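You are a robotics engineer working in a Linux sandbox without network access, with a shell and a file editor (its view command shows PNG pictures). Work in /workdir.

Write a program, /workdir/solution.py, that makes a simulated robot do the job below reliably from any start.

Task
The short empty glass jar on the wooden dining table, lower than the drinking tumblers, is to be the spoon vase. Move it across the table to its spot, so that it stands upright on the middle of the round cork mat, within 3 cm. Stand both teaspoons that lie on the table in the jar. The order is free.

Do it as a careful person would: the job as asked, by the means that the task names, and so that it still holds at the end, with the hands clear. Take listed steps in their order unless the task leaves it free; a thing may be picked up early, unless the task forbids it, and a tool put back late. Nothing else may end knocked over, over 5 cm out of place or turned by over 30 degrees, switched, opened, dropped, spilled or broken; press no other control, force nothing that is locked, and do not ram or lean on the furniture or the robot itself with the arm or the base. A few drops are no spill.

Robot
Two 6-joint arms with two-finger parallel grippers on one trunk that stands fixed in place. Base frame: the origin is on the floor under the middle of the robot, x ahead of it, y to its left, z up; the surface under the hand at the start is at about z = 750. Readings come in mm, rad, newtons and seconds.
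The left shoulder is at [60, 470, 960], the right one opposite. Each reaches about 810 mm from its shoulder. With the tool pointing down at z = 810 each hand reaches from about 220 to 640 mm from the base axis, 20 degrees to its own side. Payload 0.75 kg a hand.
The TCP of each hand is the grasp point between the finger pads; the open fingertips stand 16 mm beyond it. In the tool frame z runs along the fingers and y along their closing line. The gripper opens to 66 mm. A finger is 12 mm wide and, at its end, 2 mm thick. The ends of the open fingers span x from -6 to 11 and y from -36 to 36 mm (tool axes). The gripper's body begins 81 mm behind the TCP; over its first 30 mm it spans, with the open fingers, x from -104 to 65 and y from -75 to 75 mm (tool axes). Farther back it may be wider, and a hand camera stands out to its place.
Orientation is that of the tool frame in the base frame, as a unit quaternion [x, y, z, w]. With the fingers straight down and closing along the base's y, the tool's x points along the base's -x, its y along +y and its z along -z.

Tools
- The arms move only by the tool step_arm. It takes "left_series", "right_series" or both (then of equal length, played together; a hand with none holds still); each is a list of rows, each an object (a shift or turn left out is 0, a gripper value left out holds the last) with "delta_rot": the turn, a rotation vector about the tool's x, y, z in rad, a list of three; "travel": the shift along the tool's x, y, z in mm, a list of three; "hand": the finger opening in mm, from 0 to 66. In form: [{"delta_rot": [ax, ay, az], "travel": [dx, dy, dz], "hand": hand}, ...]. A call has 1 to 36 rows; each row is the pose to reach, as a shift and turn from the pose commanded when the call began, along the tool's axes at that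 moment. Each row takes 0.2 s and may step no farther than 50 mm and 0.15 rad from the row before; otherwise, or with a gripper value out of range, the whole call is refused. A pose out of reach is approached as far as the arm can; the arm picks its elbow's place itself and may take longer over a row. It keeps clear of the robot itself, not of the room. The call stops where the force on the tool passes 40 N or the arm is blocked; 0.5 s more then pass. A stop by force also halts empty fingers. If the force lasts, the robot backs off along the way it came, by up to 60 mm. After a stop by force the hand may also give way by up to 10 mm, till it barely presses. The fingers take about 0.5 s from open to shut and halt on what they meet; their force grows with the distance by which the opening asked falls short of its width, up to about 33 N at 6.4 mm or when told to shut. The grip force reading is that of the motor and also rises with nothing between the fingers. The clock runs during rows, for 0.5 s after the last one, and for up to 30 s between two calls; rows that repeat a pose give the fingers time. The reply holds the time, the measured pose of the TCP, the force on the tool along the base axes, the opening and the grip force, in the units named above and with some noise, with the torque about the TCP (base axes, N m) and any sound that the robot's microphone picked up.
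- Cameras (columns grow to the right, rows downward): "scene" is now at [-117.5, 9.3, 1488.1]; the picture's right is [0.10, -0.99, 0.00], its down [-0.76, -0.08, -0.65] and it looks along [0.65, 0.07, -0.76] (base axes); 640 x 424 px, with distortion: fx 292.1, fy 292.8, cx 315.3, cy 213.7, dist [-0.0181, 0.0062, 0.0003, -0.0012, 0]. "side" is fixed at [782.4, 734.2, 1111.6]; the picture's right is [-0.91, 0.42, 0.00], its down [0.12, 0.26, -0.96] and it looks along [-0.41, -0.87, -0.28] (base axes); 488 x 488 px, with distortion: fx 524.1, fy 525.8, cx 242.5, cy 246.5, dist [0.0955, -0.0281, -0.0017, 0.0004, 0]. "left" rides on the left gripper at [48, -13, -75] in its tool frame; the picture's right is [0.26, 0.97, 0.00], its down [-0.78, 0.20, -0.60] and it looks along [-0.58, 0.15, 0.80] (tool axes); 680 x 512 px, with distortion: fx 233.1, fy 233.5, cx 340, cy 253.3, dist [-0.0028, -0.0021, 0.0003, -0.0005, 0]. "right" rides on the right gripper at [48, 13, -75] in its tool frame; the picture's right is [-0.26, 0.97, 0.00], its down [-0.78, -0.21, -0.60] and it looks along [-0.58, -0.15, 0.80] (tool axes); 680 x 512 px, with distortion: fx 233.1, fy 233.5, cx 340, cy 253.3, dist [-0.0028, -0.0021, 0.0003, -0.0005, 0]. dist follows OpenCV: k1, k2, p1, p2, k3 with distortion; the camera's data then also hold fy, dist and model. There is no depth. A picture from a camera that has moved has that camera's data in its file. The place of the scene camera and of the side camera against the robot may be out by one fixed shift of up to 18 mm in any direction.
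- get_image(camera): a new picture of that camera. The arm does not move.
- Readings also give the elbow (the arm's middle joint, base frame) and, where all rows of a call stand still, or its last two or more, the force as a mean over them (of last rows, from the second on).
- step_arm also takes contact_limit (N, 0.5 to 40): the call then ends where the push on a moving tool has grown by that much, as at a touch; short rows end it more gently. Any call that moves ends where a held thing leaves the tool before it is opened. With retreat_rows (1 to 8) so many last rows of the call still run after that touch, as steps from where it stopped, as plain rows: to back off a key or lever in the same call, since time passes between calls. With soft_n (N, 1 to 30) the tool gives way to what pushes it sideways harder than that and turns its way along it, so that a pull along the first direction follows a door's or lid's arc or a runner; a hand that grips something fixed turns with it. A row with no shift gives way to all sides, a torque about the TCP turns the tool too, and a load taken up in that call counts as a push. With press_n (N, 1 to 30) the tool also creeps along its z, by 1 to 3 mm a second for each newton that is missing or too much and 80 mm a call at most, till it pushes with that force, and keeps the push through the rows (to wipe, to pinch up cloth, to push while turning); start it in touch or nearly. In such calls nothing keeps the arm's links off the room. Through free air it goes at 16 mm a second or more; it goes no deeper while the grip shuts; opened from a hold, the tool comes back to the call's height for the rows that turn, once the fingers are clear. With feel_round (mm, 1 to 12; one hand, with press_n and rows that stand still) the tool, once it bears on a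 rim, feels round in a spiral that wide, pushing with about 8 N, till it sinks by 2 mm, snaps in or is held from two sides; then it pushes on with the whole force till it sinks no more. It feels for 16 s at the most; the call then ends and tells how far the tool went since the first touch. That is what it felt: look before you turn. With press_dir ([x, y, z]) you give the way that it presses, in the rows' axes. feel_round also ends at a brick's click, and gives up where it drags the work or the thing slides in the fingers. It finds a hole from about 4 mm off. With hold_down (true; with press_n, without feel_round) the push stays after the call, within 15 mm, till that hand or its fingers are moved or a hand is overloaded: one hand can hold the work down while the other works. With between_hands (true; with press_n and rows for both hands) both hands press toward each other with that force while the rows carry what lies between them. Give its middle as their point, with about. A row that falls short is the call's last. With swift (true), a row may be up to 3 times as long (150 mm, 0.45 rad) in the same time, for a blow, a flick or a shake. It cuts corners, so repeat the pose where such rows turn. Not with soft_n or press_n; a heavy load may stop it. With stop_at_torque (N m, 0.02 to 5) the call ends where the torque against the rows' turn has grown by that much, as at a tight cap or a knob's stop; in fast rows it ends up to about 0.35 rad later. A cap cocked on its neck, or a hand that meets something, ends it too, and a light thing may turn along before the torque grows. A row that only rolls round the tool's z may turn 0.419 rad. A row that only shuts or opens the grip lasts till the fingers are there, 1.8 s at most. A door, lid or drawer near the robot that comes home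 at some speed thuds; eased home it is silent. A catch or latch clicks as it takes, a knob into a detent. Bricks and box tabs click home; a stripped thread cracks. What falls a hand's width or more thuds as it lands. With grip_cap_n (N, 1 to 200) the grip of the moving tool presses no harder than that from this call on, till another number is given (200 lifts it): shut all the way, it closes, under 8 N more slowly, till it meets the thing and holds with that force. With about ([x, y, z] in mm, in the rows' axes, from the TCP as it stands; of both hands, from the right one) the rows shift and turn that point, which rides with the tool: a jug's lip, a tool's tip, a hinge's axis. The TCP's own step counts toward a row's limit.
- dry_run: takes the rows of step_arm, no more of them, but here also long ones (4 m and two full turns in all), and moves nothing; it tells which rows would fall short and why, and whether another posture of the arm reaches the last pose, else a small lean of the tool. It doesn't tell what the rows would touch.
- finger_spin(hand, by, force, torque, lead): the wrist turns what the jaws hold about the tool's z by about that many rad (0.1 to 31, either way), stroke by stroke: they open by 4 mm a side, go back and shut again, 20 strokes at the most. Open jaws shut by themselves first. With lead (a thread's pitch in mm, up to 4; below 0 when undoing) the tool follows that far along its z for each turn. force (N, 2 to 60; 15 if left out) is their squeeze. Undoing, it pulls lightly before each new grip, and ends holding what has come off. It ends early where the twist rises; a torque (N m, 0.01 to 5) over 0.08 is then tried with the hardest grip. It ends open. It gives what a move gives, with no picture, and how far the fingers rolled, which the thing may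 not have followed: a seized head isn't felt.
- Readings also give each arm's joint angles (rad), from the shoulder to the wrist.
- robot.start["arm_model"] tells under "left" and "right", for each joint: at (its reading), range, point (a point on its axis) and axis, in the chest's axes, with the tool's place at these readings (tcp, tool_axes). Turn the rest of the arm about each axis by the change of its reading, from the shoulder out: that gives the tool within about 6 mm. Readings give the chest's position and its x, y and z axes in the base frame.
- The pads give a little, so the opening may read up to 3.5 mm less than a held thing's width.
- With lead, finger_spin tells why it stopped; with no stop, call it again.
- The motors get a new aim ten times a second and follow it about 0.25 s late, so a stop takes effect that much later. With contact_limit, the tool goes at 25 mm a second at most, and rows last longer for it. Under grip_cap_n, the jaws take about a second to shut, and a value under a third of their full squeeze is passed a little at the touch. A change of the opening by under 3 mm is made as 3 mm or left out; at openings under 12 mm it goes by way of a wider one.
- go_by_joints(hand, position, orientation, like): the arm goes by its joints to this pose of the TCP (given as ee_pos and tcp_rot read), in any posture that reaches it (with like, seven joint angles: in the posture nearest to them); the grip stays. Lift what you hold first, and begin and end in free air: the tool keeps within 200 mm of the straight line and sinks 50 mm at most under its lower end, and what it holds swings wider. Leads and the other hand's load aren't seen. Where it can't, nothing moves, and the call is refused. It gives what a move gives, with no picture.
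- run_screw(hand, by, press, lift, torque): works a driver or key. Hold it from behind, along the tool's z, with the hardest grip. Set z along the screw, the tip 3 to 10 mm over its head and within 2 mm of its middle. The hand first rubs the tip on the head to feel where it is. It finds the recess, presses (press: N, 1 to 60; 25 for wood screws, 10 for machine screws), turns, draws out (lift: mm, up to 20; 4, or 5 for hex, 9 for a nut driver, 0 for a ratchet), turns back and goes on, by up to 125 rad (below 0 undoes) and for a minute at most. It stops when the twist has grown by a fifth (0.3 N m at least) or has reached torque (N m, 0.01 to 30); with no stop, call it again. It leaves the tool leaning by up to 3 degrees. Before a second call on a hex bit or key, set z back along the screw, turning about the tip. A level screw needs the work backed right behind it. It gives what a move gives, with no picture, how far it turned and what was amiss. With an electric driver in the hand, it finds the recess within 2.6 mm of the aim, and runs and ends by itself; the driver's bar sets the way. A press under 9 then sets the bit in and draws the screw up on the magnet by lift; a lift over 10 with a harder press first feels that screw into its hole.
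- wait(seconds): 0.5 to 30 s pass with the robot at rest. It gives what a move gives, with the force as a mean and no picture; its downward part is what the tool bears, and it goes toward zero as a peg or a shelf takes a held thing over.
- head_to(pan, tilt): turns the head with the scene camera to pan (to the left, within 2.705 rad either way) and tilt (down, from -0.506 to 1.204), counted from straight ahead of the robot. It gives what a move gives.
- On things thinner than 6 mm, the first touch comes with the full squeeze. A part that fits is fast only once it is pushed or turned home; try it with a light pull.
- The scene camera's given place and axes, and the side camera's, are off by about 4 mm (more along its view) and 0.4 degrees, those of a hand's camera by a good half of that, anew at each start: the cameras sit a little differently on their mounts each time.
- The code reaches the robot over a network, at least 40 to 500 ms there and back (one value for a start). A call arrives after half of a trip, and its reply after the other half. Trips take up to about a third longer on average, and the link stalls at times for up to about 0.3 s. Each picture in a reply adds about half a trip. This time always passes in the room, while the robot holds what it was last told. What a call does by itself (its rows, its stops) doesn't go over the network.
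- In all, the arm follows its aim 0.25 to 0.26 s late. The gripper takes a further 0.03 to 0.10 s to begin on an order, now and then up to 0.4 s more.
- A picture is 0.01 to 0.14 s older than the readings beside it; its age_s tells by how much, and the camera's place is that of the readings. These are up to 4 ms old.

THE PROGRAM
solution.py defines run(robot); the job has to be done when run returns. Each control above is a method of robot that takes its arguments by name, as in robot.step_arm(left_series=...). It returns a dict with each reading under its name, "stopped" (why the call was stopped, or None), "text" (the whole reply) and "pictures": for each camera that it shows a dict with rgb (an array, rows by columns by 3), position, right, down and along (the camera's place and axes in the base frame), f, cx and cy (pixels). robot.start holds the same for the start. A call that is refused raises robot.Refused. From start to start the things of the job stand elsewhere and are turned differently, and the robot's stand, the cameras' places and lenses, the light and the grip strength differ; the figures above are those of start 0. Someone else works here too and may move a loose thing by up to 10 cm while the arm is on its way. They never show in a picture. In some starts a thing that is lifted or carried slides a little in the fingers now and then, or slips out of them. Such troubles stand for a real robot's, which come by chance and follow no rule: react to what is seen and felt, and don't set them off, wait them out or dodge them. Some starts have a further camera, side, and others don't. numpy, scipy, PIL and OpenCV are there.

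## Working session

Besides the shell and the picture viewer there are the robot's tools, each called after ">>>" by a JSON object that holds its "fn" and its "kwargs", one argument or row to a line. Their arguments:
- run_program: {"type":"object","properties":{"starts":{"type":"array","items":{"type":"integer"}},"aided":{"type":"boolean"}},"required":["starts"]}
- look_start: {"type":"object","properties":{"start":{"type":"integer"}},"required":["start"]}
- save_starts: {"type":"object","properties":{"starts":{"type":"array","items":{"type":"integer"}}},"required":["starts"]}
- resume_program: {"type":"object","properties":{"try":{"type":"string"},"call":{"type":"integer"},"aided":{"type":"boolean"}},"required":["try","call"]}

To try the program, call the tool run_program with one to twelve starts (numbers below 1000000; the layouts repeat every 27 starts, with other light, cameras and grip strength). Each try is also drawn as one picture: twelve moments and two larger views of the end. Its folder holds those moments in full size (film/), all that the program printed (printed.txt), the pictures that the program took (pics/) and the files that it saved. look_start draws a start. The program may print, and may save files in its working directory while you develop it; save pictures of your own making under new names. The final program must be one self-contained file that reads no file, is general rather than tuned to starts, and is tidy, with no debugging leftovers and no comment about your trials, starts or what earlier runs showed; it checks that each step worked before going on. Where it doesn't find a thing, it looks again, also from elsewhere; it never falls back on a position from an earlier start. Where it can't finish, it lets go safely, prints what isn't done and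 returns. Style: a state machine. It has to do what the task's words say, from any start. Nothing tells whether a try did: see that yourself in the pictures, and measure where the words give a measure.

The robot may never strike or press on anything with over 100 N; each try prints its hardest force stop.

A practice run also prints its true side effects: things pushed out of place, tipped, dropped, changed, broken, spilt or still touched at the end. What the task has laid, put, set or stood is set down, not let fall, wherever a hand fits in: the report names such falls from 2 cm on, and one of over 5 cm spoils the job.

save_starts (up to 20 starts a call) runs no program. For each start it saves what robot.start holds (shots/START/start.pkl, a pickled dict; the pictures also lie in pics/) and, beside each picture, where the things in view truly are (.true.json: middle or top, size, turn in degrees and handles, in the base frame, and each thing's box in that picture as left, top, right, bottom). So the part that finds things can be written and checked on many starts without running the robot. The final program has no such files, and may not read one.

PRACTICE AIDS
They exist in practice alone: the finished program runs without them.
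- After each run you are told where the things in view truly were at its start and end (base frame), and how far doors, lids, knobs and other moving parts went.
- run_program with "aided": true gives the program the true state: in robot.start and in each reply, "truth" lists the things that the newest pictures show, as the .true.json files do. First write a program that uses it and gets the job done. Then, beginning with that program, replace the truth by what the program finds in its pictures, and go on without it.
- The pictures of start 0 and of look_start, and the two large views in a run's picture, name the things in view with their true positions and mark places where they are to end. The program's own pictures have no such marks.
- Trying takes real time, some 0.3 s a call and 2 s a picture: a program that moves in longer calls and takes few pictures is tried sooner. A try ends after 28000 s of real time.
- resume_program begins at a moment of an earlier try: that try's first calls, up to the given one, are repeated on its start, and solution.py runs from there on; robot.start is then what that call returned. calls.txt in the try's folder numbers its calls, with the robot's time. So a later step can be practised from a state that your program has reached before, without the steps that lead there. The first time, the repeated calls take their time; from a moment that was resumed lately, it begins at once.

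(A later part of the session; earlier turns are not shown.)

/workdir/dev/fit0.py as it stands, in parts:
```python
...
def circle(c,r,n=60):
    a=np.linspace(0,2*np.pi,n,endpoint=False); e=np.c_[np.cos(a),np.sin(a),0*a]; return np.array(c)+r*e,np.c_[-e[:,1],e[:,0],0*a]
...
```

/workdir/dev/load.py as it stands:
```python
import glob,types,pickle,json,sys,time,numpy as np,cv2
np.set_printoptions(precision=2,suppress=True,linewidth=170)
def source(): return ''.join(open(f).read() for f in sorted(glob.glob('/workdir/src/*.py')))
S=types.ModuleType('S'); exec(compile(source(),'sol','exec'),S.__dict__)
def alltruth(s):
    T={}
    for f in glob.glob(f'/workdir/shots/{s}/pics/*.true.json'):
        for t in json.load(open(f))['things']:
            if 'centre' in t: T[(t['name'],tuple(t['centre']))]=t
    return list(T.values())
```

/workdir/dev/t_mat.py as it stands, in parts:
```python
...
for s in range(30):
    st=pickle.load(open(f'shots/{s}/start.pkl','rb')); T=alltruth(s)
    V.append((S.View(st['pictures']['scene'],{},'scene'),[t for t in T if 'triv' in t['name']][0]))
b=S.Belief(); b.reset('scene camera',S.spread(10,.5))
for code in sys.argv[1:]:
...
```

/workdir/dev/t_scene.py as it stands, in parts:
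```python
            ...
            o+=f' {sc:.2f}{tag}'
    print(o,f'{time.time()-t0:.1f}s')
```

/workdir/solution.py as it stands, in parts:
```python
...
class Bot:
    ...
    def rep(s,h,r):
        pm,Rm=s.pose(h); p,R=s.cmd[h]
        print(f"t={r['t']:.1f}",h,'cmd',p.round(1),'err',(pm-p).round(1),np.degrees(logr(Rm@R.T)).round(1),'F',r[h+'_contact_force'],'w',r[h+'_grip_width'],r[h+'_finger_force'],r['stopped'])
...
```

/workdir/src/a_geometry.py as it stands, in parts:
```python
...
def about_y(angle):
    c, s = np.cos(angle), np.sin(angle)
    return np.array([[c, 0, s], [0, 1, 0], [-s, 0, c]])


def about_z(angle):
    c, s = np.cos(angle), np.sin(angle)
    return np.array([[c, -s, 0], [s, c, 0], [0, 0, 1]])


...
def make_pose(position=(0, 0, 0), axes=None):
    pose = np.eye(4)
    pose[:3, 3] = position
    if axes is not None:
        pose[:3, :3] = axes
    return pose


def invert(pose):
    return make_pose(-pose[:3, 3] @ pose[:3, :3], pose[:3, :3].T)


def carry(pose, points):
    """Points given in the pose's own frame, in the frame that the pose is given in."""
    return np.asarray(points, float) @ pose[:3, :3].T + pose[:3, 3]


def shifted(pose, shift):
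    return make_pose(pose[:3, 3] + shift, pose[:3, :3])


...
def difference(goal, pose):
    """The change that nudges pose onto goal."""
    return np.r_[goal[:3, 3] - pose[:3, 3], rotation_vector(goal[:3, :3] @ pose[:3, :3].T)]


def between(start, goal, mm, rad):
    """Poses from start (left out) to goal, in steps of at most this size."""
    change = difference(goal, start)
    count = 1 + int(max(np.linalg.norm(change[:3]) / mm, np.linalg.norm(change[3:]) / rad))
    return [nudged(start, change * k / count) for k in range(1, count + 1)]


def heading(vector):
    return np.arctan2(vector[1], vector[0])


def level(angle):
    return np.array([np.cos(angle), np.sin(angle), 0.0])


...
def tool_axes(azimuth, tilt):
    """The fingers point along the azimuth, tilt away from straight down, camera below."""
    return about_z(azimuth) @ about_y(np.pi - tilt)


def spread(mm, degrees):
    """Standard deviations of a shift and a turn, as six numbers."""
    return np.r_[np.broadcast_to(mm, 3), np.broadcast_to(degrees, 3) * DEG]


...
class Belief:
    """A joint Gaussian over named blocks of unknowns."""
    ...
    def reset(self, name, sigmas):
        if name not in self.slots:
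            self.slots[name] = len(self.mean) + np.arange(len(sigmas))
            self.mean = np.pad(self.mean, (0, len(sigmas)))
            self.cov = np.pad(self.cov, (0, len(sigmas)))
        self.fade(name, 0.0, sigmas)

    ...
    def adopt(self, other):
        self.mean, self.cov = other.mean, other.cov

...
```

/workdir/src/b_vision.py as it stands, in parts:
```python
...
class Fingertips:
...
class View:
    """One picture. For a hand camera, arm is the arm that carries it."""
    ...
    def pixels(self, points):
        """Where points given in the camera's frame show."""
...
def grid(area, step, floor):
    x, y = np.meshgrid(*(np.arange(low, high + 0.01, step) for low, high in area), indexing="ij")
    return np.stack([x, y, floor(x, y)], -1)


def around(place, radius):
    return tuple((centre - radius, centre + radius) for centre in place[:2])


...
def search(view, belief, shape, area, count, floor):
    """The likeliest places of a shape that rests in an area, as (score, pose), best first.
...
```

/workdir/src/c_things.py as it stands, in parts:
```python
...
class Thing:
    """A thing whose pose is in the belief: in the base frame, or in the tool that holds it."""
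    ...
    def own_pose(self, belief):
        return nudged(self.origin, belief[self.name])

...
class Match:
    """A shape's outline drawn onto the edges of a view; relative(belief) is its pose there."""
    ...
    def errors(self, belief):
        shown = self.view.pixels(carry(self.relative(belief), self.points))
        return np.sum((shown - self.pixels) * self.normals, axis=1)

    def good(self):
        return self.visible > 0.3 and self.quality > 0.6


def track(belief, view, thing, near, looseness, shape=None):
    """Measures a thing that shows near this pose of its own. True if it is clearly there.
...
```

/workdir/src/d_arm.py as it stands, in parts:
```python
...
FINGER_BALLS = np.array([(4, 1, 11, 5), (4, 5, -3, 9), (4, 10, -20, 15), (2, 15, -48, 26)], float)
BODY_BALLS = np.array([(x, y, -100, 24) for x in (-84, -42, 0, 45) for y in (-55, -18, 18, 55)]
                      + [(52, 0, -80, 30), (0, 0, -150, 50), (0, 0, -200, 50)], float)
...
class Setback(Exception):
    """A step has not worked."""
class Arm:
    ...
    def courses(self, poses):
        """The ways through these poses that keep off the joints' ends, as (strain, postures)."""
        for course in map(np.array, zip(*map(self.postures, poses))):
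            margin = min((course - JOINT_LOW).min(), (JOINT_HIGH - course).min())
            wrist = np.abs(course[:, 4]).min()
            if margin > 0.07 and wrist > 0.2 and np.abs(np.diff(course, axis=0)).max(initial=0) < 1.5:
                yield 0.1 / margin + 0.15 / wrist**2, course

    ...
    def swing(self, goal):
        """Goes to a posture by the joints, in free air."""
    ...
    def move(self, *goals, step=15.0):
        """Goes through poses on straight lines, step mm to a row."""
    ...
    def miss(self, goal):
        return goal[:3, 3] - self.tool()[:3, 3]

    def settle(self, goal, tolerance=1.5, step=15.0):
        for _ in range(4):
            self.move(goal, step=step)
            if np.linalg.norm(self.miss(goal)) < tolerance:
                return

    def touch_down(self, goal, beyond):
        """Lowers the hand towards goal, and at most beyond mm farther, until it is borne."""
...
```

```bash
cd /workdir; cat > src/e_plans.py <<'E'


# -------------------------------------------------------------------------------- plans

CAMERA, SIGHT = np.array([48.0, 0, -75]), np.array([-0.12, 0, 0.99])  # the view past the fingers
TIP, TIP_HALF = np.array([4.2, 0, 16]), 4.9  # the middle and half the length of a fingertip's edge
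NECK_FOOT = 74.5  # the fingers keep above the jar's shoulder
CARRY_HEIGHT = 32.0
HANDLE_GRIP = np.array([-52.0, 0, 0])
SPOON_OPENING = 40.0
SPOON_TIP = np.array([SPOON_HALF, 0, 3.5])
# The way of a spoon's tip into the jar: (past the jar's axis, above its foot). It ends on the
# near side of the floor, which leaves room for another spoon to lean across the middle.
WAY_IN = ((-8, JAR_HEIGHT + 40), (-8, JAR_HEIGHT + 12), (-10, 58), (-17, JAR_FLOOR + 4))


def outlook(target, axes, distance):
    """The tool's pose, with these axes, from which its camera sees target at this distance."""
    return make_pose(target - axes @ (CAMERA + distance * SIGHT), axes)


def backed(pose, back, up):
    return shifted(pose, up * UP - back * pose[:3, 2])


def neck_grip(foot, azimuth, tilt):
    """The tool's pose for holding the jar, which stands at foot, by its neck."""
    axes = tool_axes(azimuth, tilt)
    tip = foot + NECK_FOOT * UP + np.sin(tilt) * (8 * level(azimuth) + TIP_HALF * UP)
    return make_pose(tip - axes @ TIP, axes)


def handle_grip(spoon, lean, skew):
    """The tool's pose for pinching a lying spoon, with the fingers leaning towards its bowl."""
    axes = tool_axes(heading(spoon[:, 0]) + np.pi + skew, -lean)
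    tip = carry(spoon, HANDLE_GRIP) + TIP_HALF * abs(np.sin(lean)) * UP
    return make_pose(tip - axes @ TIP, axes)


def way_in(jar, in_hand, azimuth, incline):
    """The tool's poses for standing the spoon in the jar, its handle leaning off the hand."""
    axes = tool_axes(azimuth, np.pi / 2 - incline) * (1, -1, -1)
    return [make_pose(jar + past * level(azimuth) + height * UP - axes @ SPOON_TIP, axes)
            @ invert(in_hand) for past, height in WAY_IN]


def jar_route(start, goal, obstacles):
    """Places along a short way that keeps the jar clear, with one bend at the most."""
    x, y, radius, _ = np.array(obstacles, float).reshape(-1, 4).T[..., None]

    def places(bend):
        return np.vstack([np.linspace(start, bend, 20), np.linspace(bend, goal, 21)[1:]])

    def cost(bend):
        way = places(bend)
        room = np.hypot(way[:, 0] - x, way[:, 1] - y) - radius - JAR_RADIUS
        crowding = np.maximum(35 - room, 0).max(1, initial=0) ** 2 + np.sum(np.maximum(15 - room, 0), 1)
        return gap(start, bend) + gap(bend, goal) + 0.3 * abs(gap(start, bend) - gap(bend, goal)) \
            + crowding.sum()

    bends = grid(around((start + goal) / 2, 240), 20, bare_table).reshape(-1, 3)
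    return [start, min(bends, key=cost), goal]


class Plan:
    """The best of some options (arm, cost, settings, poses) in reach and with room."""

    def __init__(self, options, obstacles, purpose, opening=FULL_OPENING):
        self.cost = np.inf
        for arm, cost, settings, poses in options:
            for strain, course in arm.courses(poses):
                total = cost + strain + 0.1 * np.abs(course[0] - arm.q).sum()
                if total >= self.cost:
                    continue
                room = min(arm.room(q, obstacles[arm], opening) for q in course)
                total += (max(30 - room, 0) / 8) ** 2
                if room > -4 and total < self.cost:
                    self.cost, self.arm, self.settings, self.start = total, arm, settings, course[0]
                    self.room = room
        if self.cost == np.inf:
            raise Setback(f"no hand can get at {purpose}")
E
cat > src/f_job.py <<'E'


# ---------------------------------------------------------------------------------- job

TABLE = (500.0, 0.0, 5000.0, TABLE_Z + 22)  # with the flat things on it
LOOSE_UPRIGHT = spread((40, 40, 0.4), (0.3, 0.3, 0))
LOOSE_LYING = spread((40, 40, 0.4), (0.5, 0.3, 30))
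LOOSE_PROPPED = spread((40, 40, 7), (8, 6, 30))
LOOSE_IN_HAND = spread((10, 1.5, 14), (8, 15, 3))
MOST_SETBACKS = 14


class Job:
    """A state machine: each state is a method that returns the next one."""

    def __init__(self, robot):
        self.robot = robot
        self.belief = Belief()
        self.belief.reset("scene camera", spread(9, 0.45))
        self.arms = {side: Arm(side, robot, self.belief, self.read) for side in ("left", "right")}
        self.read(robot.start)
        self.mat, self.jar, self.spoon = Thing("mat", MAT), Thing("jar", JAR), Thing("spoon", SPOON)
        self.bystanders = []  # upright cylinders: x, y, radius, top
        self.doubted = []  # (thing, place) where a closer look showed no such thing
        self.calibrated = self.jar_placed = False
        self.standing = 0
        self.worker = self.held = self.picked_at = self.plan = None

    def run(self):
        state, setbacks = self.survey, 0
        while state:
            try:
                state = state()
            except Setback as setback:
                print(f"Setback: {setback}.")
                setbacks += 1
                state = self.let_go if setbacks < MOST_SETBACKS + 2 else None
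                self.giving_up = setbacks >= MOST_SETBACKS
        undone = ["the jar is not on the middle of the mat"] * (not self.jar_placed) \
            + [f"{2 - self.standing} of the teaspoons not seen in the jar"] * (self.standing < 2)
        print("Not done: " + "; ".join(undone) if undone else "The jar is on the mat, with both teaspoons.")

    # ---- seeing

    def read(self, reply):
        for arm in self.arms.values():
            arm.read(reply)

    def picture(self, camera):
        return self.robot.get_image(camera=camera)["pictures"][camera]

    def view(self, camera):
        return View(self.picture(camera), self.arms, camera)

    def place(self, thing):
        return thing.pose(self.belief)[:3, 3]

    def floor(self, x, y):
        middle = self.place(self.mat)
        return TABLE_Z + MAT_HEIGHT * (np.hypot(x - middle[0], y - middle[1]) < MAT_RADIUS - 15)

    def candidates(self, view, shape, area, count):
        return search(view, self.belief, shape, area, count, bare_table if shape is MAT else self.floor)

    def looseness(self, thing, pose):
        if thing is not self.spoon:
            return LOOSE_UPRIGHT
        ends = carry(pose, [(x, 0, 0) for x in (-SPOON_HALF, 0, SPOON_HALF)])
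        on_mat = min(gap(end, self.place(self.mat)) for end in ends) < MAT_RADIUS
        return LOOSE_PROPPED if on_mat else LOOSE_LYING

    def spot(self, view, thing, area, least=0.45):
        """Looks for a resting thing in an area of a view, and measures it. True if it is there."""
        found = []
        for score, pose in self.candidates(view, thing.shape, area, 3):
            doubts = sum(other is thing and gap(place, pose[:, 3]) < 50 for other, place in self.doubted)
            found.append((score - 0.12 * doubts * (not view.arm), score, pose))
        for merit, score, pose in sorted(found, key=lambda entry: -entry[0]):
            if merit < least or (thing is self.jar and self.has_rival(view, pose, score)):
                continue
            if thing.origin is None:
                thing.put(self.belief, pose, 10 * self.looseness(thing, pose) * (1, 1, 0.1, 0.1, 0.1, 1))
            if track(self.belief, view, thing, pose, self.looseness(thing, pose)):
                return True
        return False

    def has_rival(self, view, pose, score):
        """Whether what looks like the jar looks more like a shaker or a tumbler."""
        return any(self.candidates(view, shape, around(pose[:, 3], 20), 1)[0][0] > score + 0.05
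                   for shape in (SHAKER, TUMBLER))

    def confirm(self, view, thing, radius):
        """Measures a thing again, and tells how far it is from where it was thought to be."""
        before = thing.pose(self.belief)
        if not self.spot(view, thing, around(before[:, 3], radius)):
            if radius > 50:
                self.doubted.append((thing, before[:3, 3]))
            raise Setback(f"the {thing.name} does not show where it was")
        change = difference(thing.pose(self.belief), before)
        return np.linalg.norm(change[:3]) + SPOON_HALF * abs(change[5])

    def find(self, thing, scene):
        """Finds a thing in the scene picture or, failing that, with the hands' cameras."""
        if thing.origin is not None and self.spot(scene, thing, around(self.place(thing), 20)):
            return
        if self.spot(scene, thing, WORK_AREA):
            return
        for x, y in ((480, 0), (420, -280), (420, 280), (620, -300), (620, 300), (620, 0)):
            target = np.array([x, y, TABLE_Z])
            arm = self.arms["left" if y > 0 else "right"]
            self.look_at(arm, target, 380, 15 * DEG)
            seen = self.spot(self.view(arm.side), thing, around(target, 220), least=0.55)
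            self.park(arm)
            if seen:
                return
        raise Setback(f"no {thing.name} is to be seen")

    def note_bystanders(self, view, area):
        """Adds the tall things that a view shows, or puts them right."""
        for shape in (SHAKER, TUMBLER):
            for score, pose in self.candidates(view, shape, area, 3):
                if score > 0.5 and gap(pose[:, 3], self.place(self.jar)) > 45:
                    self.bystanders = [old for old in self.bystanders if gap(old, pose[:, 3]) > 25]
                    self.bystanders.append((*pose[:2, 3], shape.radius.max() + 2, TABLE_Z + shape.z[-1] + 8))

    def measure_held_spoon(self, view):
        held = self.spoon.own_pose(self.belief)
        pivot = carry(held, HANDLE_GRIP)
        poses = np.array([make_pose(pivot + (slide, 0, depth), about_y(turn) @ about_z(swing) @ held[:3, :3])
                          @ make_pose(-HANDLE_GRIP)
                          for turn in np.arange(-36, 37, 2) * DEG for swing in np.arange(-6, 7, 2) * DEG
                          for slide in range(-12, 19, 3) for depth in (-3, 0, 3)])
        tool = self.spoon.holder.tool()
        scores = view.scores(HELD_SPOON, invert(view.pose(self.belief)) @ tool @ poses, 3.0)
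        return scores.max() > 0.4 and track(self.belief, view, self.spoon, poses[np.argmax(scores)],
                                            LOOSE_IN_HAND, HELD_SPOON)

    # ---- moving

    def other(self, arm):
        return self.arms["left" if arm.side == "right" else "right"]

    def obstacles(self, table=True, jar=True):
        """What each arm has to keep off."""
        fixed = self.bystanders + [TABLE] * table
        if jar and self.jar.origin is not None and not self.jar.holder:
            x, y, z = self.place(self.jar)
            fixed.append((x, y, JAR_RADIUS, z + JAR_HEIGHT))
            fixed += [(x, y, 60, z + 2 * SPOON_HALF)] * (jar is True and self.standing > 0)
        hands = {arm: carry(arm.tool(), [(-10, 0, -80), (0, 0, -200)]) for arm in self.arms.values()}
        return {arm: fixed + [(x, y, radius, 2000.0) for (x, y, _), radius
                              in zip(hands[self.other(arm)], (110, 60))] for arm in hands}

    def travel(self, arm, goal):
        """Swings an arm to a posture, by way of raised ones where the direct way lacks room."""
        obstacles = self.obstacles()[arm]

        def raised(q):
            pose = arm.tool(q=q)
            inward = level(heading(arm.chain.shoulder - pose[:3, 3]))
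            yield []
            for lift, back in ((70, 0), (140, 0), (120, 70), (220, 120)):
                for _, course in arm.courses([pose, shifted(pose, lift * UP + back * inward)]):
                    if np.abs(course[0] - q).max() < 0.1:
                        yield [course[1]]

        def merit(route):
            postures = [q for a, b in zip([arm.q] + route, route)
                        for q in np.linspace(a, b, 3 + int(np.abs(b - a).max() / 0.15))[1:-1]]
            rooms = [arm.room(q, obstacles, arm.opening) for q in postures]
            return min(*rooms, 45) - 3 * len(route)

        routes = [[goal]]
        if merit([goal]) < 42:
            routes = [up + down + [goal] for up in raised(arm.q) for down in raised(goal)]
        for q in max(routes, key=merit):
            arm.swing(q)

    def park(self, arm):
        pose = make_pose((250, -660 * arm.chain.sign, 1000), tool_axes(-0.6 * arm.chain.sign, 0))
        goal = min(arm.courses([pose]), key=lambda entry: entry[0])[1][0]
        if np.abs(goal - arm.q).max() > 0.15:
            self.travel(arm, goal)

    def look_at(self, arm, target, distance, tilt, azimuth=None):
        """Points a hand's camera at target, from about this direction."""
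        if azimuth is None:
            azimuth = heading(target - arm.chain.shoulder)
        options = [(arm, (turn / 0.3) ** 2 + ((slope - tilt) / 0.2) ** 2, None,
                    [outlook(target, tool_axes(azimuth + turn, slope), distance)])
                   for turn in np.arange(-60, 61, 10) * DEG for slope in np.arange(0, 71, 10) * DEG]
        self.travel(arm, Plan(options, self.obstacles(), "a place to look from").start)

    def plan_jar(self):
        start, goal = self.place(self.jar), self.place(self.mat) + MAT_HEIGHT * UP
        route = [np.r_[place[:2], TABLE_Z + CARRY_HEIGHT] for place in jar_route(start, goal, self.bystanders)]

        def option(arm, tilt, first, last):
            azimuths = [heading(place - arm.chain.shoulder) + turn
                        for place, turn in zip(route, (first, (first + last) / 2, last))]
            grip, down = neck_grip(start, azimuths[0], tilt), neck_grip(goal, azimuths[2], tilt)
            carried = [neck_grip(place, azimuth, tilt) for place, azimuth in zip(route, azimuths)]
            way = [pose for a, b in zip(carried, carried[1:]) for pose in between(a, b, 70, 1)]
            poses = [outlook(start + 50 * UP, grip[:3, :3], 260), backed(grip, 25, 15), grip, *way,
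                     down, backed(down, 60, 50)]
            return arm, ((tilt - 30 * DEG) / 0.3) ** 2 + first**2 + last**2, (tilt, azimuths, route), poses

        return Plan(itertools.starmap(option, itertools.product(
            self.arms.values(), np.arange(10, 66, 7) * DEG, np.arange(-75, 76, 15) * DEG,
            np.arange(-30, 31, 30) * DEG)), self.obstacles(table=False, jar=False), "the jar")

    def plan_spoon(self):
        spoon = self.spoon.pose(self.belief)

        def option(arm, lean, skew):
            grip = handle_grip(spoon, lean, skew)
            poses = [outlook(spoon[:3, 3], grip[:3, :3], 260), shifted(grip, 30 * UP), grip,
                     shifted(grip, 70 * UP)]
            return arm, ((lean - 8 * DEG) / 0.2) ** 2 + (skew / 0.08) ** 2, (lean, skew), poses

        return Plan(itertools.starmap(option, itertools.product(
            self.arms.values(), np.arange(-24, 29, 4) * DEG, np.arange(-24, 25, 4) * DEG)),
            self.obstacles(table=False), "the spoon", SPOON_OPENING)

    def plan_way_in(self):
        arm, jar = self.worker, self.place(self.jar)

        def option(turn, incline):
            azimuth = heading(jar - arm.chain.shoulder) + turn
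            poses = way_in(jar, self.spoon.own_pose(self.belief), azimuth, incline)
            cost = (turn / 0.6) ** 2 + ((incline - 12 * DEG) / 0.08) ** 2
            return arm, cost, (azimuth, incline), poses + [backed(poses[-1], 70, 25)]

        return Plan(itertools.starmap(option, itertools.product(
            np.arange(-60, 61, 6) * DEG, np.arange(4, 21, 4) * DEG)),
            self.obstacles(table=False, jar=False), "the jar's mouth", SPOON_OPENING)

    def take(self, thing, in_hand, sigmas, widths):
        """Shuts the fingers on a thing and checks that they hold it."""
        arm = self.worker
        arm.grip(0.0)
        if not widths[0] < arm.opening < widths[1]:
            raise Setback(f"the fingers shut to {arm.opening:.0f} mm, not on the {thing.name}")
        self.held, self.picked_at = thing, (arm.tool(), arm.q)
        thing.put(self.belief, in_hand, sigmas, arm)

    def check_hold(self):
        if self.worker.opening < 4:
            raise Setback(f"the {self.held.name} has slipped out of the fingers")

    def release(self):
        """Opens the fingers and draws the hand back."""
        arm, thing = self.worker, self.held
        if thing is self.jar:
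            x, y, _ = self.place(thing)
            thing.put(self.belief, make_pose((x, y, self.floor(x, y))), LOOSE_UPRIGHT * (0.1, 0.1, 1, 1, 1, 1))
        elif thing:
            thing.origin = thing.holder = None
        self.held, arm.load = None, np.zeros((0, 4))
        arm.grip(FULL_OPENING if arm.opening > 30 else SPOON_OPENING)
        pose = arm.tool()
        arm.settle(backed(pose, 25, 8), tolerance=20)
        arm.move(backed(pose, 70, 40))
        self.worker = None

    # ---- states

    def survey(self):
        for arm in sorted(self.arms.values(), key=lambda arm: arm.chain.sign * arm.tool()[1, 3]):
            self.park(arm)
        self.read(self.robot.head_to(pan=0.0, tilt=0.85))
        scene = self.view("scene")
        self.find(self.mat, scene)
        if not self.calibrated:
            return self.calibrate
        self.find(self.jar, scene)
        if not self.jar_placed:
            self.bystanders = []
            self.note_bystanders(scene, ((230, 950), WORK_AREA[1]))
        self.jar_placed = gap(self.place(self.jar), self.place(self.mat)) < 20
        if not self.jar_placed:
            return self.approach_jar
        if self.standing == 2:
            return None
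        self.find(self.spoon, scene)
        return self.approach_spoon

    def calibrate(self):
        """Each hand looks at its fingertips and at the mat, to learn its errors."""
        for arm in self.arms.values():
            arm.grip(FULL_OPENING)
            radial = heading(self.place(self.mat) - arm.chain.shoulder)
            for distance, tilt, turn, radius in ((330, 10, 0, 130), (280, 45, 30, 40), (280, 45, -30, 40)):
                self.look_at(arm, self.place(self.mat), distance, tilt * DEG, radial + turn * DEG)
                picture = self.picture(arm.side)
                self.measure_mount(arm, View(picture, self.arms, arm.side, fingers_hide=False))
                self.confirm(View(picture, self.arms, arm.side), self.mat, radius)
            self.park(arm)
        self.calibrated = True
        return self.survey

    def measure_mount(self, arm, view):
        match = Match(view, Fingertips(arm.opening), lambda state: invert(view.pose(state)) @ arm.tool(state),
                      {arm.side + " camera"}, self.belief, reaches=(12, 5, 2))
        if match.good():
            self.belief.adopt(match.belief)

    def approach_jar(self):
        plan = self.plan_jar()
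        self.travel(plan.arm, plan.start)
        plan.arm.grip(FULL_OPENING)
        view = self.view(plan.arm.side)
        self.confirm(view, self.jar, 130)
        self.note_bystanders(view, around(self.place(self.jar), 160))
        self.plan = self.plan_jar()
        if self.plan.arm is not plan.arm:
            self.park(plan.arm)
        if np.abs(self.plan.start - self.plan.arm.q).max() > 0.12:
            self.travel(self.plan.arm, self.plan.start)
        return self.grip_jar

    def grip_jar(self):
        arm = self.worker = self.plan.arm
        tilt, azimuths, _ = self.plan.settings

        def grip():
            return neck_grip(self.place(self.jar), azimuths[0], tilt)

        for back, up in ((65, 25), (25, 15), (18, 11)):
            arm.settle(backed(grip(), back, up), tolerance=back / 8)
            if self.confirm(self.view(arm.side), self.jar, 25) > 12:
                raise Setback("the jar has moved")
        arm.settle(backed(grip(), 10, 6), tolerance=2, step=6)
        arm.settle(grip(), step=6)
        if np.linalg.norm(arm.miss(grip())) > 4:
            raise Setback("the fingers do not get round the jar's neck")
        in_hand = invert(arm.tool()) @ self.jar.pose(self.belief)
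        in_hand[1, 3] = 0
        self.take(self.jar, in_hand, spread((3, 1, 3), (2, 3, 0)), (48, 61))
        return self.carry_jar

    def carry_jar(self):
        arm = self.worker
        tilt, azimuths, route = self.plan.settings
        for place, azimuth in zip(route, azimuths):
            arm.settle(neck_grip(place, azimuth, tilt), tolerance=6)
            self.check_hold()
        return self.set_jar

    def set_jar(self):
        arm = self.worker
        tilt, azimuths, _ = self.plan.settings
        down = neck_grip(self.place(self.mat) + MAT_HEIGHT * UP, azimuths[-1], tilt)
        arm.settle(shifted(down, 12 * UP), tolerance=4)
        arm.touch_down(down, 14)
        self.release()
        self.look_at(arm, self.place(self.mat) + 40 * UP, 300, 30 * DEG)
        view = self.view(arm.side)
        self.confirm(view, self.mat, 120)
        self.confirm(view, self.jar, 40)
        return self.survey

    def approach_spoon(self):
        plan = self.plan_spoon()
        self.travel(plan.arm, plan.start)
        plan.arm.grip(FULL_OPENING)
        moved = self.confirm(self.view(plan.arm.side), self.spoon, 130)
        self.plan = self.plan_spoon()
        if self.plan.arm is not plan.arm:
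            self.park(plan.arm)
        if moved > 40 or np.abs(self.plan.start - self.plan.arm.q).max() > 0.3:
            self.travel(self.plan.arm, self.plan.start)
            self.confirm(self.view(self.plan.arm.side), self.spoon, 40)
        return self.grip_spoon

    def grip_spoon(self):
        arm = self.worker = self.plan.arm
        lean, skew = self.plan.settings

        def grip():
            return handle_grip(self.spoon.pose(self.belief), lean, skew)

        arm.grip(SPOON_OPENING)
        for up in (60, 24):
            arm.settle(shifted(grip(), up * UP), tolerance=up / 8)
            pose = self.spoon.pose(self.belief)
            if not track(self.belief, self.view(arm.side), self.spoon, pose, spread((4, 8, 1), (1, 1, 4))):
                raise Setback("the spoon has moved")
        arm.settle(shifted(grip(), 8 * UP), tolerance=3, step=8)
        arm.touch_down(grip(), 14)
        spoon = self.spoon.pose(self.belief)
        in_hand = invert(handle_grip(spoon, lean, 0)) @ make_pose(spoon[:3, 3], about_z(heading(spoon[:, 0])))
        self.take(self.spoon, in_hand, spread((3, 1, 4), (4, 4, 1.5)), (7, 19))
        arm.load = np.c_[carry(in_hand, SPOON_BALLS[:, :3]), SPOON_BALLS[:, 3]]
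        arm.move(shifted(arm.tool(), 70 * UP), step=10)
        self.check_hold()
        return self.carry_spoon

    def carry_spoon(self):
        arm, watcher = self.worker, self.other(self.worker)
        watcher.grip(FULL_OPENING)
        self.look_at(watcher, self.place(self.jar) + 100 * UP, 300, 50 * DEG, watcher.chain.sign * 90 * DEG)
        self.confirm(self.view(watcher.side), self.jar, 40)
        self.plan = self.plan_way_in()
        self.travel(arm, self.plan.start)
        self.check_hold()
        return self.stand_spoon

    def stand_spoon(self):
        arm, watcher = self.worker, self.other(self.worker)

        def way():
            return way_in(self.place(self.jar), self.spoon.own_pose(self.belief), *self.plan.settings)

        for stage in (0, 1):
            arm.settle(way()[stage], tolerance=4)
            view = self.view(watcher.side)
            self.confirm(view, self.jar, 15)
            if not self.measure_held_spoon(view):
                raise Setback("the spoon does not show in the fingers")
        arm.settle(way()[1], tolerance=2.5)
        arm.settle(way()[2], tolerance=4, step=8)
        self.view(watcher.side)
        arm.move(way()[3], step=8)
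        self.view(watcher.side)
        self.check_hold()
        self.release()
        self.view(watcher.side)
        self.standing += 1
        self.look_at(arm, self.place(self.jar) + 80 * UP, 300, 50 * DEG)
        self.view(arm.side)
        return self.survey

    def let_go(self):
        """After a setback: puts down what is held where it came from, and frees the hand."""
        arm = self.worker
        if arm:
            self.read(self.robot.wait(seconds=1.0))
            if self.held and arm.opening > 4:
                pose, q = self.picked_at
                if self.held is self.spoon:
                    arm.move(shifted(arm.tool(), 100 * UP))
                    self.travel(arm, min(arm.postures(shifted(pose, 70 * UP)), key=lambda other: np.abs(other - q).max()))
                    arm.settle(shifted(pose, 20 * UP), tolerance=5)
                    arm.touch_down(pose, 20)
                else:
                    x, y, z = self.place(self.jar)
                    arm.touch_down(shifted(arm.tool(), (self.floor(x, y) - z) * UP), 14)
            self.release()
        return None if self.giving_up else self.survey


def run(robot):
    Job(robot).run()
E
cat > dev/wrap.py <<'E'


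# ======================================================================= dev wrapper
import pickle as _pk, time as _tm, traceback as _tb
np.set_printoptions(precision=1,suppress=True,linewidth=200)
_L=[]; _OUT=[]; _TRUTH={}; _T=[0]
def say(*a): _OUT.append(f'{_T[0]:6.1f} #{len(_L)} '+' '.join(str(x) for x in a))
class _Rec:
    def __init__(s,r): s._r=r; s.Refused=r.Refused; s.start=r.start; s._note(r.start)
    def _note(s,rep):
        _T[0]=rep.get('t',_T[0])
        if rep.get('truth'):
            for n in {t['name'] for t in rep['truth']}: _TRUTH[n]=[t for t in rep['truth'] if t['name']==n and 'centre' in t]
    def __getattr__(s,n):
        def f(**k):
            try: rep=getattr(s._r,n)(**k)
            except s.Refused as e: _L.append((n,k,str(e))); raise
            _L.append((n,k,rep)); s._note(rep)
            if rep.get('stopped'): say('STOPPED',rep['stopped'])
            return rep
        return f
def _wrap(cls,name,after=None,before=None):
    o=getattr(cls,name) if cls else globals()[name]
    def f(*a,**k):
        if before: before(*a,**k)
        r=o(*a,**k)
        if after: after(r,*a,**k)
        return r
    f.__name__=name
    if cls: setattr(cls,name,f)
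    else: globals()[name]=f
def _err(thing,b):
    p=thing.pose(b); key={'mat':'cork trivet','jar':'empty jelly jar','spoon':'teaspoon'}[thing.name]
    c=p[:3,3]+p[:3,2]*{'mat':6,'jar':44,'spoon':3.5}[thing.name]
    T=_TRUTH.get(key)
    if not T: return f'at {c}'
    t=min(T,key=lambda t:np.linalg.norm(c-t['centre'])); o=f'at {c} err {c-t["centre"]}'
    if thing.name=='spoon' and not thing.holder: o+=f' yaw {(heading(p[:,0])/DEG-t["yaw"]+180)%360-180:.1f}'
    return o
_M=[None]; _S=[None]
_wrap(Match,'__init__',lambda r,m,*a,**k:_M.__setitem__(0,m))
_wrap(None,'search',lambda r,v,b,sh,area,n,fl:say('  search',v.name,{MAT:'mat',JAR:'jar',SPOON:'spoon',SHAKER:'shaker',TUMBLER:'tumbler'}[sh],*[f'{s:.2f}@{p[0,3]:.0f},{p[1,3]:.0f}' for s,p in r]) if n>1 else None)
_wrap(None,'track',lambda r,b,v,t,*a,**k:say('  track',v.name,t.name,r,f'q{_M[0].quality:.2f} v{_M[0].visible:.2f}','MOVED' if b.mean is _M[0].belief.mean and r else '',_err(t,b),('inhand '+str(b[t.name]*[1,1,1,57,57,57])) if t.holder else ''))
_wrap(Job,'measure_mount',lambda r,j,a,v:say('  mount',a.side,f'q{_M[0].quality:.2f}',j.belief[a.side+' camera'][:3],'joints',j.belief[a.side+' joints']/DEG))
_wrap(Plan,'__init__',lambda r,p,o,ob,why,*a:say('  plan',why,p.arm.side,f'cost {p.cost:.1f} room {p.room:.0f}',[np.round(np.array(x)/DEG).tolist() for x in (p.settings or ())[:2]],np.round(p.start/DEG).tolist()))
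_wrap(Arm,'move',lambda r,a,*g,**k:say('    move',a.side,a.tool()[:3,3],'miss',a.miss(g[-1]),'rot',difference(g[-1],a.tool())[3:]/DEG,'lag',np.round((a.q-a.aim)*1000).astype(int),f'w{a.opening:.1f}'))
_wrap(Arm,'swing',lambda r,a,g:say('    swing',a.side,a.tool()[:3,3],'dq',np.round((a.q-g)*1000).astype(int),f'w{a.opening:.1f}'))
_wrap(Arm,'grip',lambda r,a,w:say('    grip',a.side,w,a.opening))
_wrap(Arm,'touch_down',lambda r,a,g,b:say('  touch',r,a.miss(g)))
_wrap(Setback,'__init__',lambda r,e,m:say('SETBACK',m))
for _n in 'survey calibrate approach_jar grip_jar carry_jar set_jar approach_spoon grip_spoon carry_spoon stand_spoon count_spoons let_go'.split():
    if hasattr(Job,_n): _wrap(Job,_n,before=lambda j,_n=_n:say('STATE',_n))
_run=run
def run(robot,save=True):
    t0=_tm.process_time()
    try: _run(_Rec(robot))
    except Exception:
        say(_tb.format_exc()); print(_tb.format_exc()[-600:])
    say('cpu',_tm.process_time()-t0)
    if save:
        open('log.txt','w').write('\n'.join(_OUT)+'\n'); _pk.dump((robot.start,_L),open('log.pkl','wb'))
E
cat > dev/build.py <<'E'
import sys; from load import source
open('/workdir/solution.py','w').write(source()+('' if 'final' in sys.argv else open('/workdir/dev/wrap.py').read()))
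E
cat > dev/t_plan.py <<'E'
from load import *
class R:
    class Refused(Exception): pass
for s in range(int(sys.argv[1]),int(sys.argv[2])):
    R.start=pickle.load(open(f'shots/{s}/start.pkl','rb')); T=alltruth(s); j=S.Job(R); b=j.belief; t0=time.time()
    for a in j.arms.values():
        a.q=min(a.courses([S.make_pose((250,-660*a.chain.sign,1000),S.tool_axes(-.6*a.chain.sign,0))]),key=lambda e:e[0])[1][0]
    g=lambda k:[t for t in T if k in t['name']]; P=lambda t,z=750:S.make_pose([*t['centre'][:2],z],S.about_z(np.radians(t['yaw'])))
    j.mat.put(b,P(g('triv')[0]),np.ones(6)); j.jar.put(b,P(g('jar')[0]),np.ones(6)); j.bystanders=[(*t['centre'][:2],24,835) for t in g('shaker')]
    o=f'{s:2d}'
    def show(f):
        try: p=f()
        except S.Setback as e: return None,' FAIL'
        return p,f' {p.arm.side[0]} c{p.cost:.0f} r{min(p.room,99):.0f} '+' '.join(f'{np.ravel(x)[0]/S.DEG:.0f}' for x in p.settings[:2])
    o+=' jar'+show(j.plan_jar)[1]; j.jar.put(b,P(g('triv')[0],762),np.ones(6))
    for t in sorted(g('spoon'),key=lambda t:t['centre'][1]):
        j.spoon.put(b,P(t),np.ones(6)); j.standing=1; p,x=show(j.plan_spoon); o+=' | spoon'+x
        if p:
            j.worker=p.arm; j.spoon.put(b,S.invert(S.handle_grip(P(t),p.settings[0],0))@P(t),np.ones(6),p.arm); o+=' in'+show(j.plan_way_in)[1]; j.spoon.holder=None
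    print(o,f'{time.time()-t0:.1f}s')
E
python3 dev/t_plan.py 0 14 > /tmp/o1 & python3 dev/t_plan.py 14 27 > /tmp/o2; wait; cat /tmp/o1 /tmp/o2
```

```text
 0 jar r c2 r99 38 55 | spoon r c1 r99 8 0 in r c2 r99 61 12 | spoon l c5 r81 -12 0 in l c3 r99 -31 12 0.4s
 1 jar r c1 r99 31 17 | spoon r c1 r78 8 0 in r c2 r99 62 12 | spoon l c2 r99 16 0 in l c3 r99 -62 8 0.4s
 2 jar r c1 r56 24 34 | spoon r c4 r24 -12 0 in r c1 r99 50 12 | spoon l c5 r99 8 8 in l c2 r99 -76 12 0.6s
 3 jar r c2 r99 24 52 | spoon FAIL | spoon l c2 r99 8 0 in l c2 r99 -80 12 0.5s
 4 jar r c1 r78 24 43 | spoon r c9 r9 0 -4 in r c1 r99 36 12 | spoon l c1 r50 8 0 in l c2 r99 -78 12 0.6s
 5 jar r c1 r99 24 16 | spoon r c1 r99 8 0 in r c2 r99 72 12 | spoon l c1 r99 4 0 in l c2 r99 -72 12 0.5s
 6 jar r c2 r99 24 47 | spoon r c7 r11 12 4 in r c2 r99 69 12 | spoon l c5 r14 8 0 in l c2 r99 -83 12 0.5s
 7 jar r c3 r99 38 50 | spoon r c1 r99 8 0 in r c2 r99 78 12 | spoon l c1 r99 8 0 in l c2 r99 -64 12 0.5s
 8 jar r c1 r99 31 26 | spoon r c1 r99 8 0 in r c2 r99 69 12 | spoon l c4 r99 -8 0 in l c1 r99 -46 12 0.4s
 9 jar r c1 r99 24 31 | spoon r c1 r51 8 0 in r c2 r99 66 12 | spoon l c1 r99 12 0 in l c2 r99 -70 12 0.5s
10 jar r c1 r99 24 43 | spoon r c4 r23 24 0 in r c2 r99 69 12 | spoon l c1 r99 8 0 in l c2 r99 -82 12 0.5s
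11 jar r c1 r99 24 13 | spoon r c1 r35 8 0 in r c2 r99 64 12 | spoon l c2 r99 12 0 in l c2 r99 -71 12 0.5s
12 jar r c2 r99 24 50 | spoon r c1 r29 8 0 in r c2 r99 32 12 | spoon l c3 r22 4 0 in l c2 r99 -86 12 0.5s
13 jar r c2 r45 24 50 | spoon r c2 r31 -4 0 in r c2 r98 31 12 | spoon l c1 r99 4 0 in l c2 r99 -70 12 0.5s
14 jar r c1 r99 24 14 | spoon r c1 r99 8 0 in r c2 r99 66 12 | spoon l c4 r22 -8 0 in l c2 r99 -36 12 0.5s
15 jar r c1 r99 24 24 | spoon r c1 r31 8 0 in r c2 r99 73 12 | spoon l c1 r87 8 0 in l c2 r99 -71 12 0.5s
16 jar r c2 r99 24 55 | spoon r c5 r24 -12 0 in r c1 r99 53 12 | spoon l c1 r99 8 0 in l c2 r99 -73 12 0.5s
17 jar r c1 r67 24 13 | spoon r c7 r14 -4 -4 in r c2 r99 31 12 | spoon l c2 r31 -4 0 in l c2 r99 -29 12 0.5s
18 jar r c2 r99 24 49 | spoon r c1 r95 8 0 in r c2 r99 75 12 | spoon l c1 r99 8 0 in l c2 r99 -71 12 0.5s
19 jar r c2 r60 31 43 | spoon r c1 r99 8 0 in r c2 r51 59 12 | spoon l c2 r99 4 0 in l c4 r99 -63 8 0.5s
20 jar r c3 r99 38 49 | spoon FAIL | spoon l c2 r99 0 0 in l c2 r99 -65 12 0.4s
21 jar r c1 r99 24 36 | spoon r c1 r43 8 0 in r c2 r99 71 12 | spoon l c2 r81 8 4 in l c2 r99 -79 12 0.5s
22 jar r c2 r99 24 52 | spoon r c1 r99 4 0 in r c2 r99 36 12 | spoon l c2 r24 0 0 in l c2 r99 -45 12 0.5s
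23 jar r c1 r99 24 40 | spoon r c4 r27 -12 0 in r c1 r99 49 12 | spoon l c1 r56 8 0 in l c2 r99 -82 12 0.5s
24 jar r c1 r99 24 18 | spoon r c5 r24 -12 0 in r c1 r99 46 12 | spoon l c7 r29 -20 0 in l c1 r99 -53 12 0.5s
25 jar r c1 r52 24 50 | spoon r c3 r24 -8 0 in r c1 r99 47 12 | spoon l c1 r30 8 0 in l c2 r99 -77 12 0.5s
26 jar r c1 r30 24 31 | spoon r c19 r6 -24 4 in r c1 r99 53 12 | spoon l c1 r99 8 0 in l c2 r99 -83 12 0.6s
```

```bash
cd /workdir; python3 - <<'E'
import sys; sys.path.insert(0,'dev')
from load import *
ims=[]
for s in range(30):
    st=pickle.load(open(f'shots/{s}/start.pkl','rb'))
    if 'side' not in st['pictures']: continue
    v=S.View(st['pictures']['side'],{},'side'); 
    T=S.make_pose(st['left_ee_pos'],S.Rotation.from_quat(st['left_tcp_rot']).as_matrix())
    px=lambda P:v.pixels(S.carry(S.invert(v.told)@T,P))
    c=px([(-20,0,-90)])[0].astype(int)
    if c.min()<100 or c.max()>388: continue
    im=cv2.resize(((v.rgb/255)**.55*255).astype(np.uint8)[c[1]-100:c[1]+100,c[0]-100:c[0]+100,::-1],None,fx=2.2,fy=2.2,interpolation=cv2.INTER_CUBIC)
    B=[(x,y,-81) for x,y in((-104,-75),(-104,75),(65,75),(65,-75))]
    cv2.polylines(im,[((px(B)-c+100)*2.2).astype(np.int32)],True,(0,255,0))
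    ims.append(im)
print(len(ims))
cv2.imwrite('v/a.jpg',np.vstack([np.hstack(ims[:3]),np.hstack(ims[3:6])]))
for s in (3,20,26,4):
    print(s,[(t['name'][:6],np.round(t['centre'][:2]).tolist(),round(t['yaw'])) for t in alltruth(s) if any(k in t['name'] for k in('spoon','triv','shak'))])
E
```

```text
14
3 [('cork t', [415.0, -65.0], 106), ('teaspo', [364.0, 140.0], -35), ('teaspo', [367.0, -190.0], 180), ('pepper', [567.0, -210.0], 90), ('salt s', [567.0, -270.0], 90)]
20 [('cork t', [575.0, 29.0], 54), ('teaspo', [569.0, 350.0], 163), ('teaspo', [618.0, -154.0], -167)]
26 [('cork t', [376.0, -52.0], 81), ('teaspo', [511.0, 202.0], -132), ('teaspo', [387.0, -228.0], -101), ('salt s', [581.0, -270.0], 90), ('pepper', [581.0, -210.0], 90)]
4 [('cork t', [476.0, -96.0], 155), ('teaspo', [430.0, 165.0], 56), ('teaspo', [390.0, -240.0], 180), ('salt s', [590.0, -320.0], 90), ('pepper', [590.0, -260.0], 90)]
```

View /workdir/v/a.jpg

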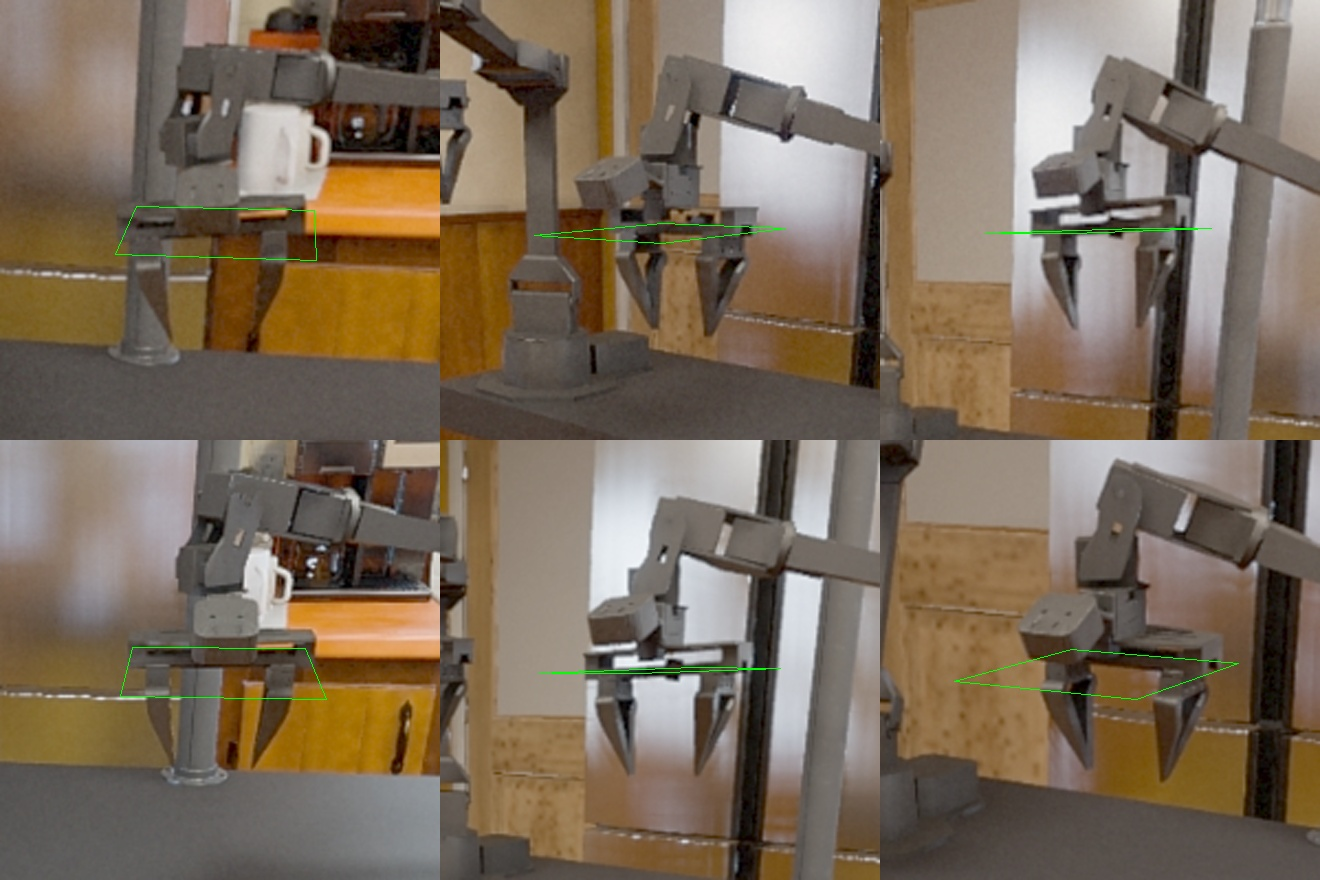

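```bash
cd /workdir; python3 - <<'E'
s=open('src/d_arm.py').read()
i=s.index('BODY_BALLS'); j=s.index('SPOON_BALLS')
s=s[:i]+'''BODY_BALLS = np.array([(x, y, -98, 22) for x in (-18, 18) for y in (-57, -19, 19, 57)]
                      + [(-76, y, -120, 32) for y in (-10, 10)] + [(48, y, -84, 22) for y in (-10, 10)]
                      + [(-10, 0, -140, 45), (0, 0, -200, 42)], float)
'''+s[j:]
open('src/d_arm.py','w').write(s)
s=open('src/f_job.py').read()
s=s.replace("np.arange(-24, 29, 4) * DEG, np.arange(-24, 25, 4) * DEG","np.arange(-40, 37, 4) * DEG, np.arange(-32, 33, 4) * DEG")
s=s.replace("""np.arange(4, 21, 4) * DEG)),
            self.obstacles(table=False, jar=False)""","""np.arange(4, 21, 4) * DEG)),
            self.obstacles(jar=False)""")
open('src/f_job.py','w').write(s)
import sys; sys.path.insert(0,'dev')
from load import *
ims=[]
for s in range(30):
    st=pickle.load(open(f'shots/{s}/start.pkl','rb'))
    if 'side' not in st['pictures']: continue
    v=S.View(st['pictures']['side'],{},'side'); 
    T=S.make_pose(st['left_ee_pos'],S.Rotation.from_quat(st['left_tcp_rot']).as_matrix())
    cam=lambda P:S.carry(S.invert(v.told)@T,P); px=lambda P:v.pixels(cam(P))
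    c=px([(-20,0,-90)])[0].astype(int)
    if c.min()<100 or c.max()>388: continue
    im=cv2.resize(((v.rgb/255)**.55*255).astype(np.uint8)[c[1]-100:c[1]+100,c[0]-100:c[0]+100,::-1],None,fx=2,fy=2,interpolation=cv2.INTER_CUBIC)
    f=S.FINGER_BALLS+(0,33,0,0); m=np.zeros(im.shape[:2],np.uint8)
    for b in np.vstack([S.BODY_BALLS,f,f*(1,-1,1,1)]): cv2.circle(m,tuple(((px([b[:3]])[0]-c+100)*2).astype(int)),int(2*b[3]*v.focal[0]/cam([b[:3]])[0,2]),1,-1)
    cv2.drawContours(im,cv2.findContours(m,cv2.RETR_LIST,cv2.CHAIN_APPROX_NONE)[0],-1,(0,255,0))
    ims.append(im)
cv2.imwrite('v/a.jpg',np.hstack([ims[i] for i in(0,2,5)]))
E
python3 dev/t_plan.py 0 14 > /tmp/o1 & python3 dev/t_plan.py 14 27 > /tmp/o2; wait; cat /tmp/o1 /tmp/o2 | grep -E "FAIL|c[4-9] |c[0-9][0-9]"
```

```text
 0 jar r c2 r99 38 55 | spoon r c1 r99 8 0 in r c2 r91 61 12 | spoon l c5 r97 -12 0 in l c3 r54 -31 12 0.5s
 2 jar r c1 r56 24 34 | spoon r c2 r25 -4 0 in r c1 r68 50 12 | spoon l c5 r99 8 8 in l c2 r91 -76 12 0.6s
 3 jar r c2 r99 24 52 | spoon r c26 r15 -40 8 in r c19 r0 79 20 | spoon l c2 r99 8 0 in l c2 r91 -80 12 0.6s
 4 jar r c1 r78 24 43 | spoon r c8 r18 -16 4 in r c1 r47 42 12 | spoon l c1 r80 8 0 in l c2 r91 -78 12 0.6s
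 6 jar r c2 r99 24 47 | spoon r c8 r10 8 0 in r c2 r91 27 12 | spoon l c5 r21 24 -4 in l c2 r99 -83 12 0.6s
 8 jar r c1 r99 31 26 | spoon r c1 r99 8 0 in r c2 r91 69 12 | spoon l c4 r99 -8 0 in l c1 r61 -46 12 0.5s
17 jar r c1 r67 24 13 | spoon r c5 r17 -8 0 in r c1 r61 43 12 | spoon l c2 r26 0 0 in l c2 r76 -71 12 0.5s
19 jar r c2 r60 31 43 | spoon r c1 r99 8 0 in r c2 r70 59 12 | spoon l c2 r99 4 0 in l c4 r77 -63 8 0.5s
20 jar r c3 r99 38 49 | spoon r c15 r52 -32 4 in r c5 r29 44 20 | spoon l c2 r99 0 0 in l c2 r76 -65 12 0.5s
24 jar r c1 r99 24 18 | spoon r c3 r24 -8 0 in r c1 r61 46 12 | spoon l c6 r26 -16 0 in l c1 r47 -53 12 0.6s
26 jar r c1 r30 24 31 | spoon r c12 r25 -28 0 in r c2 r32 53 16 | spoon l c1 r99 8 0 in l c2 r91 -83 12 0.6s
```

View /workdir/v/a.jpg

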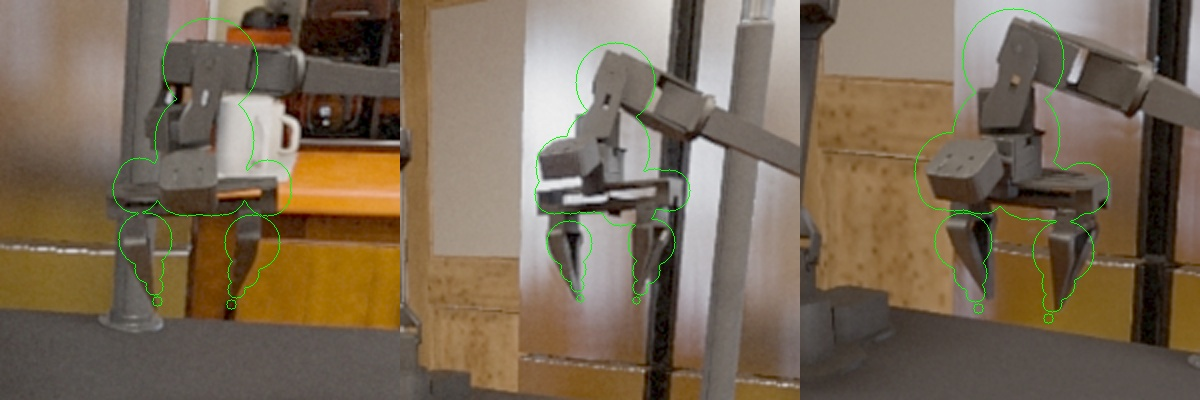

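```bash
cd /workdir; sed -i 's/        self.worker = self.held = self.picked_at = self.plan = None/&\n        self.giving_up = False/; s/^MOST_SETBACKS = 14/MOST_SETBACKS = 3/' src/f_job.py; python3 dev/build.py; python3 -c "import solution"; rm -rf __pycache__
```

```text
(no output)
```

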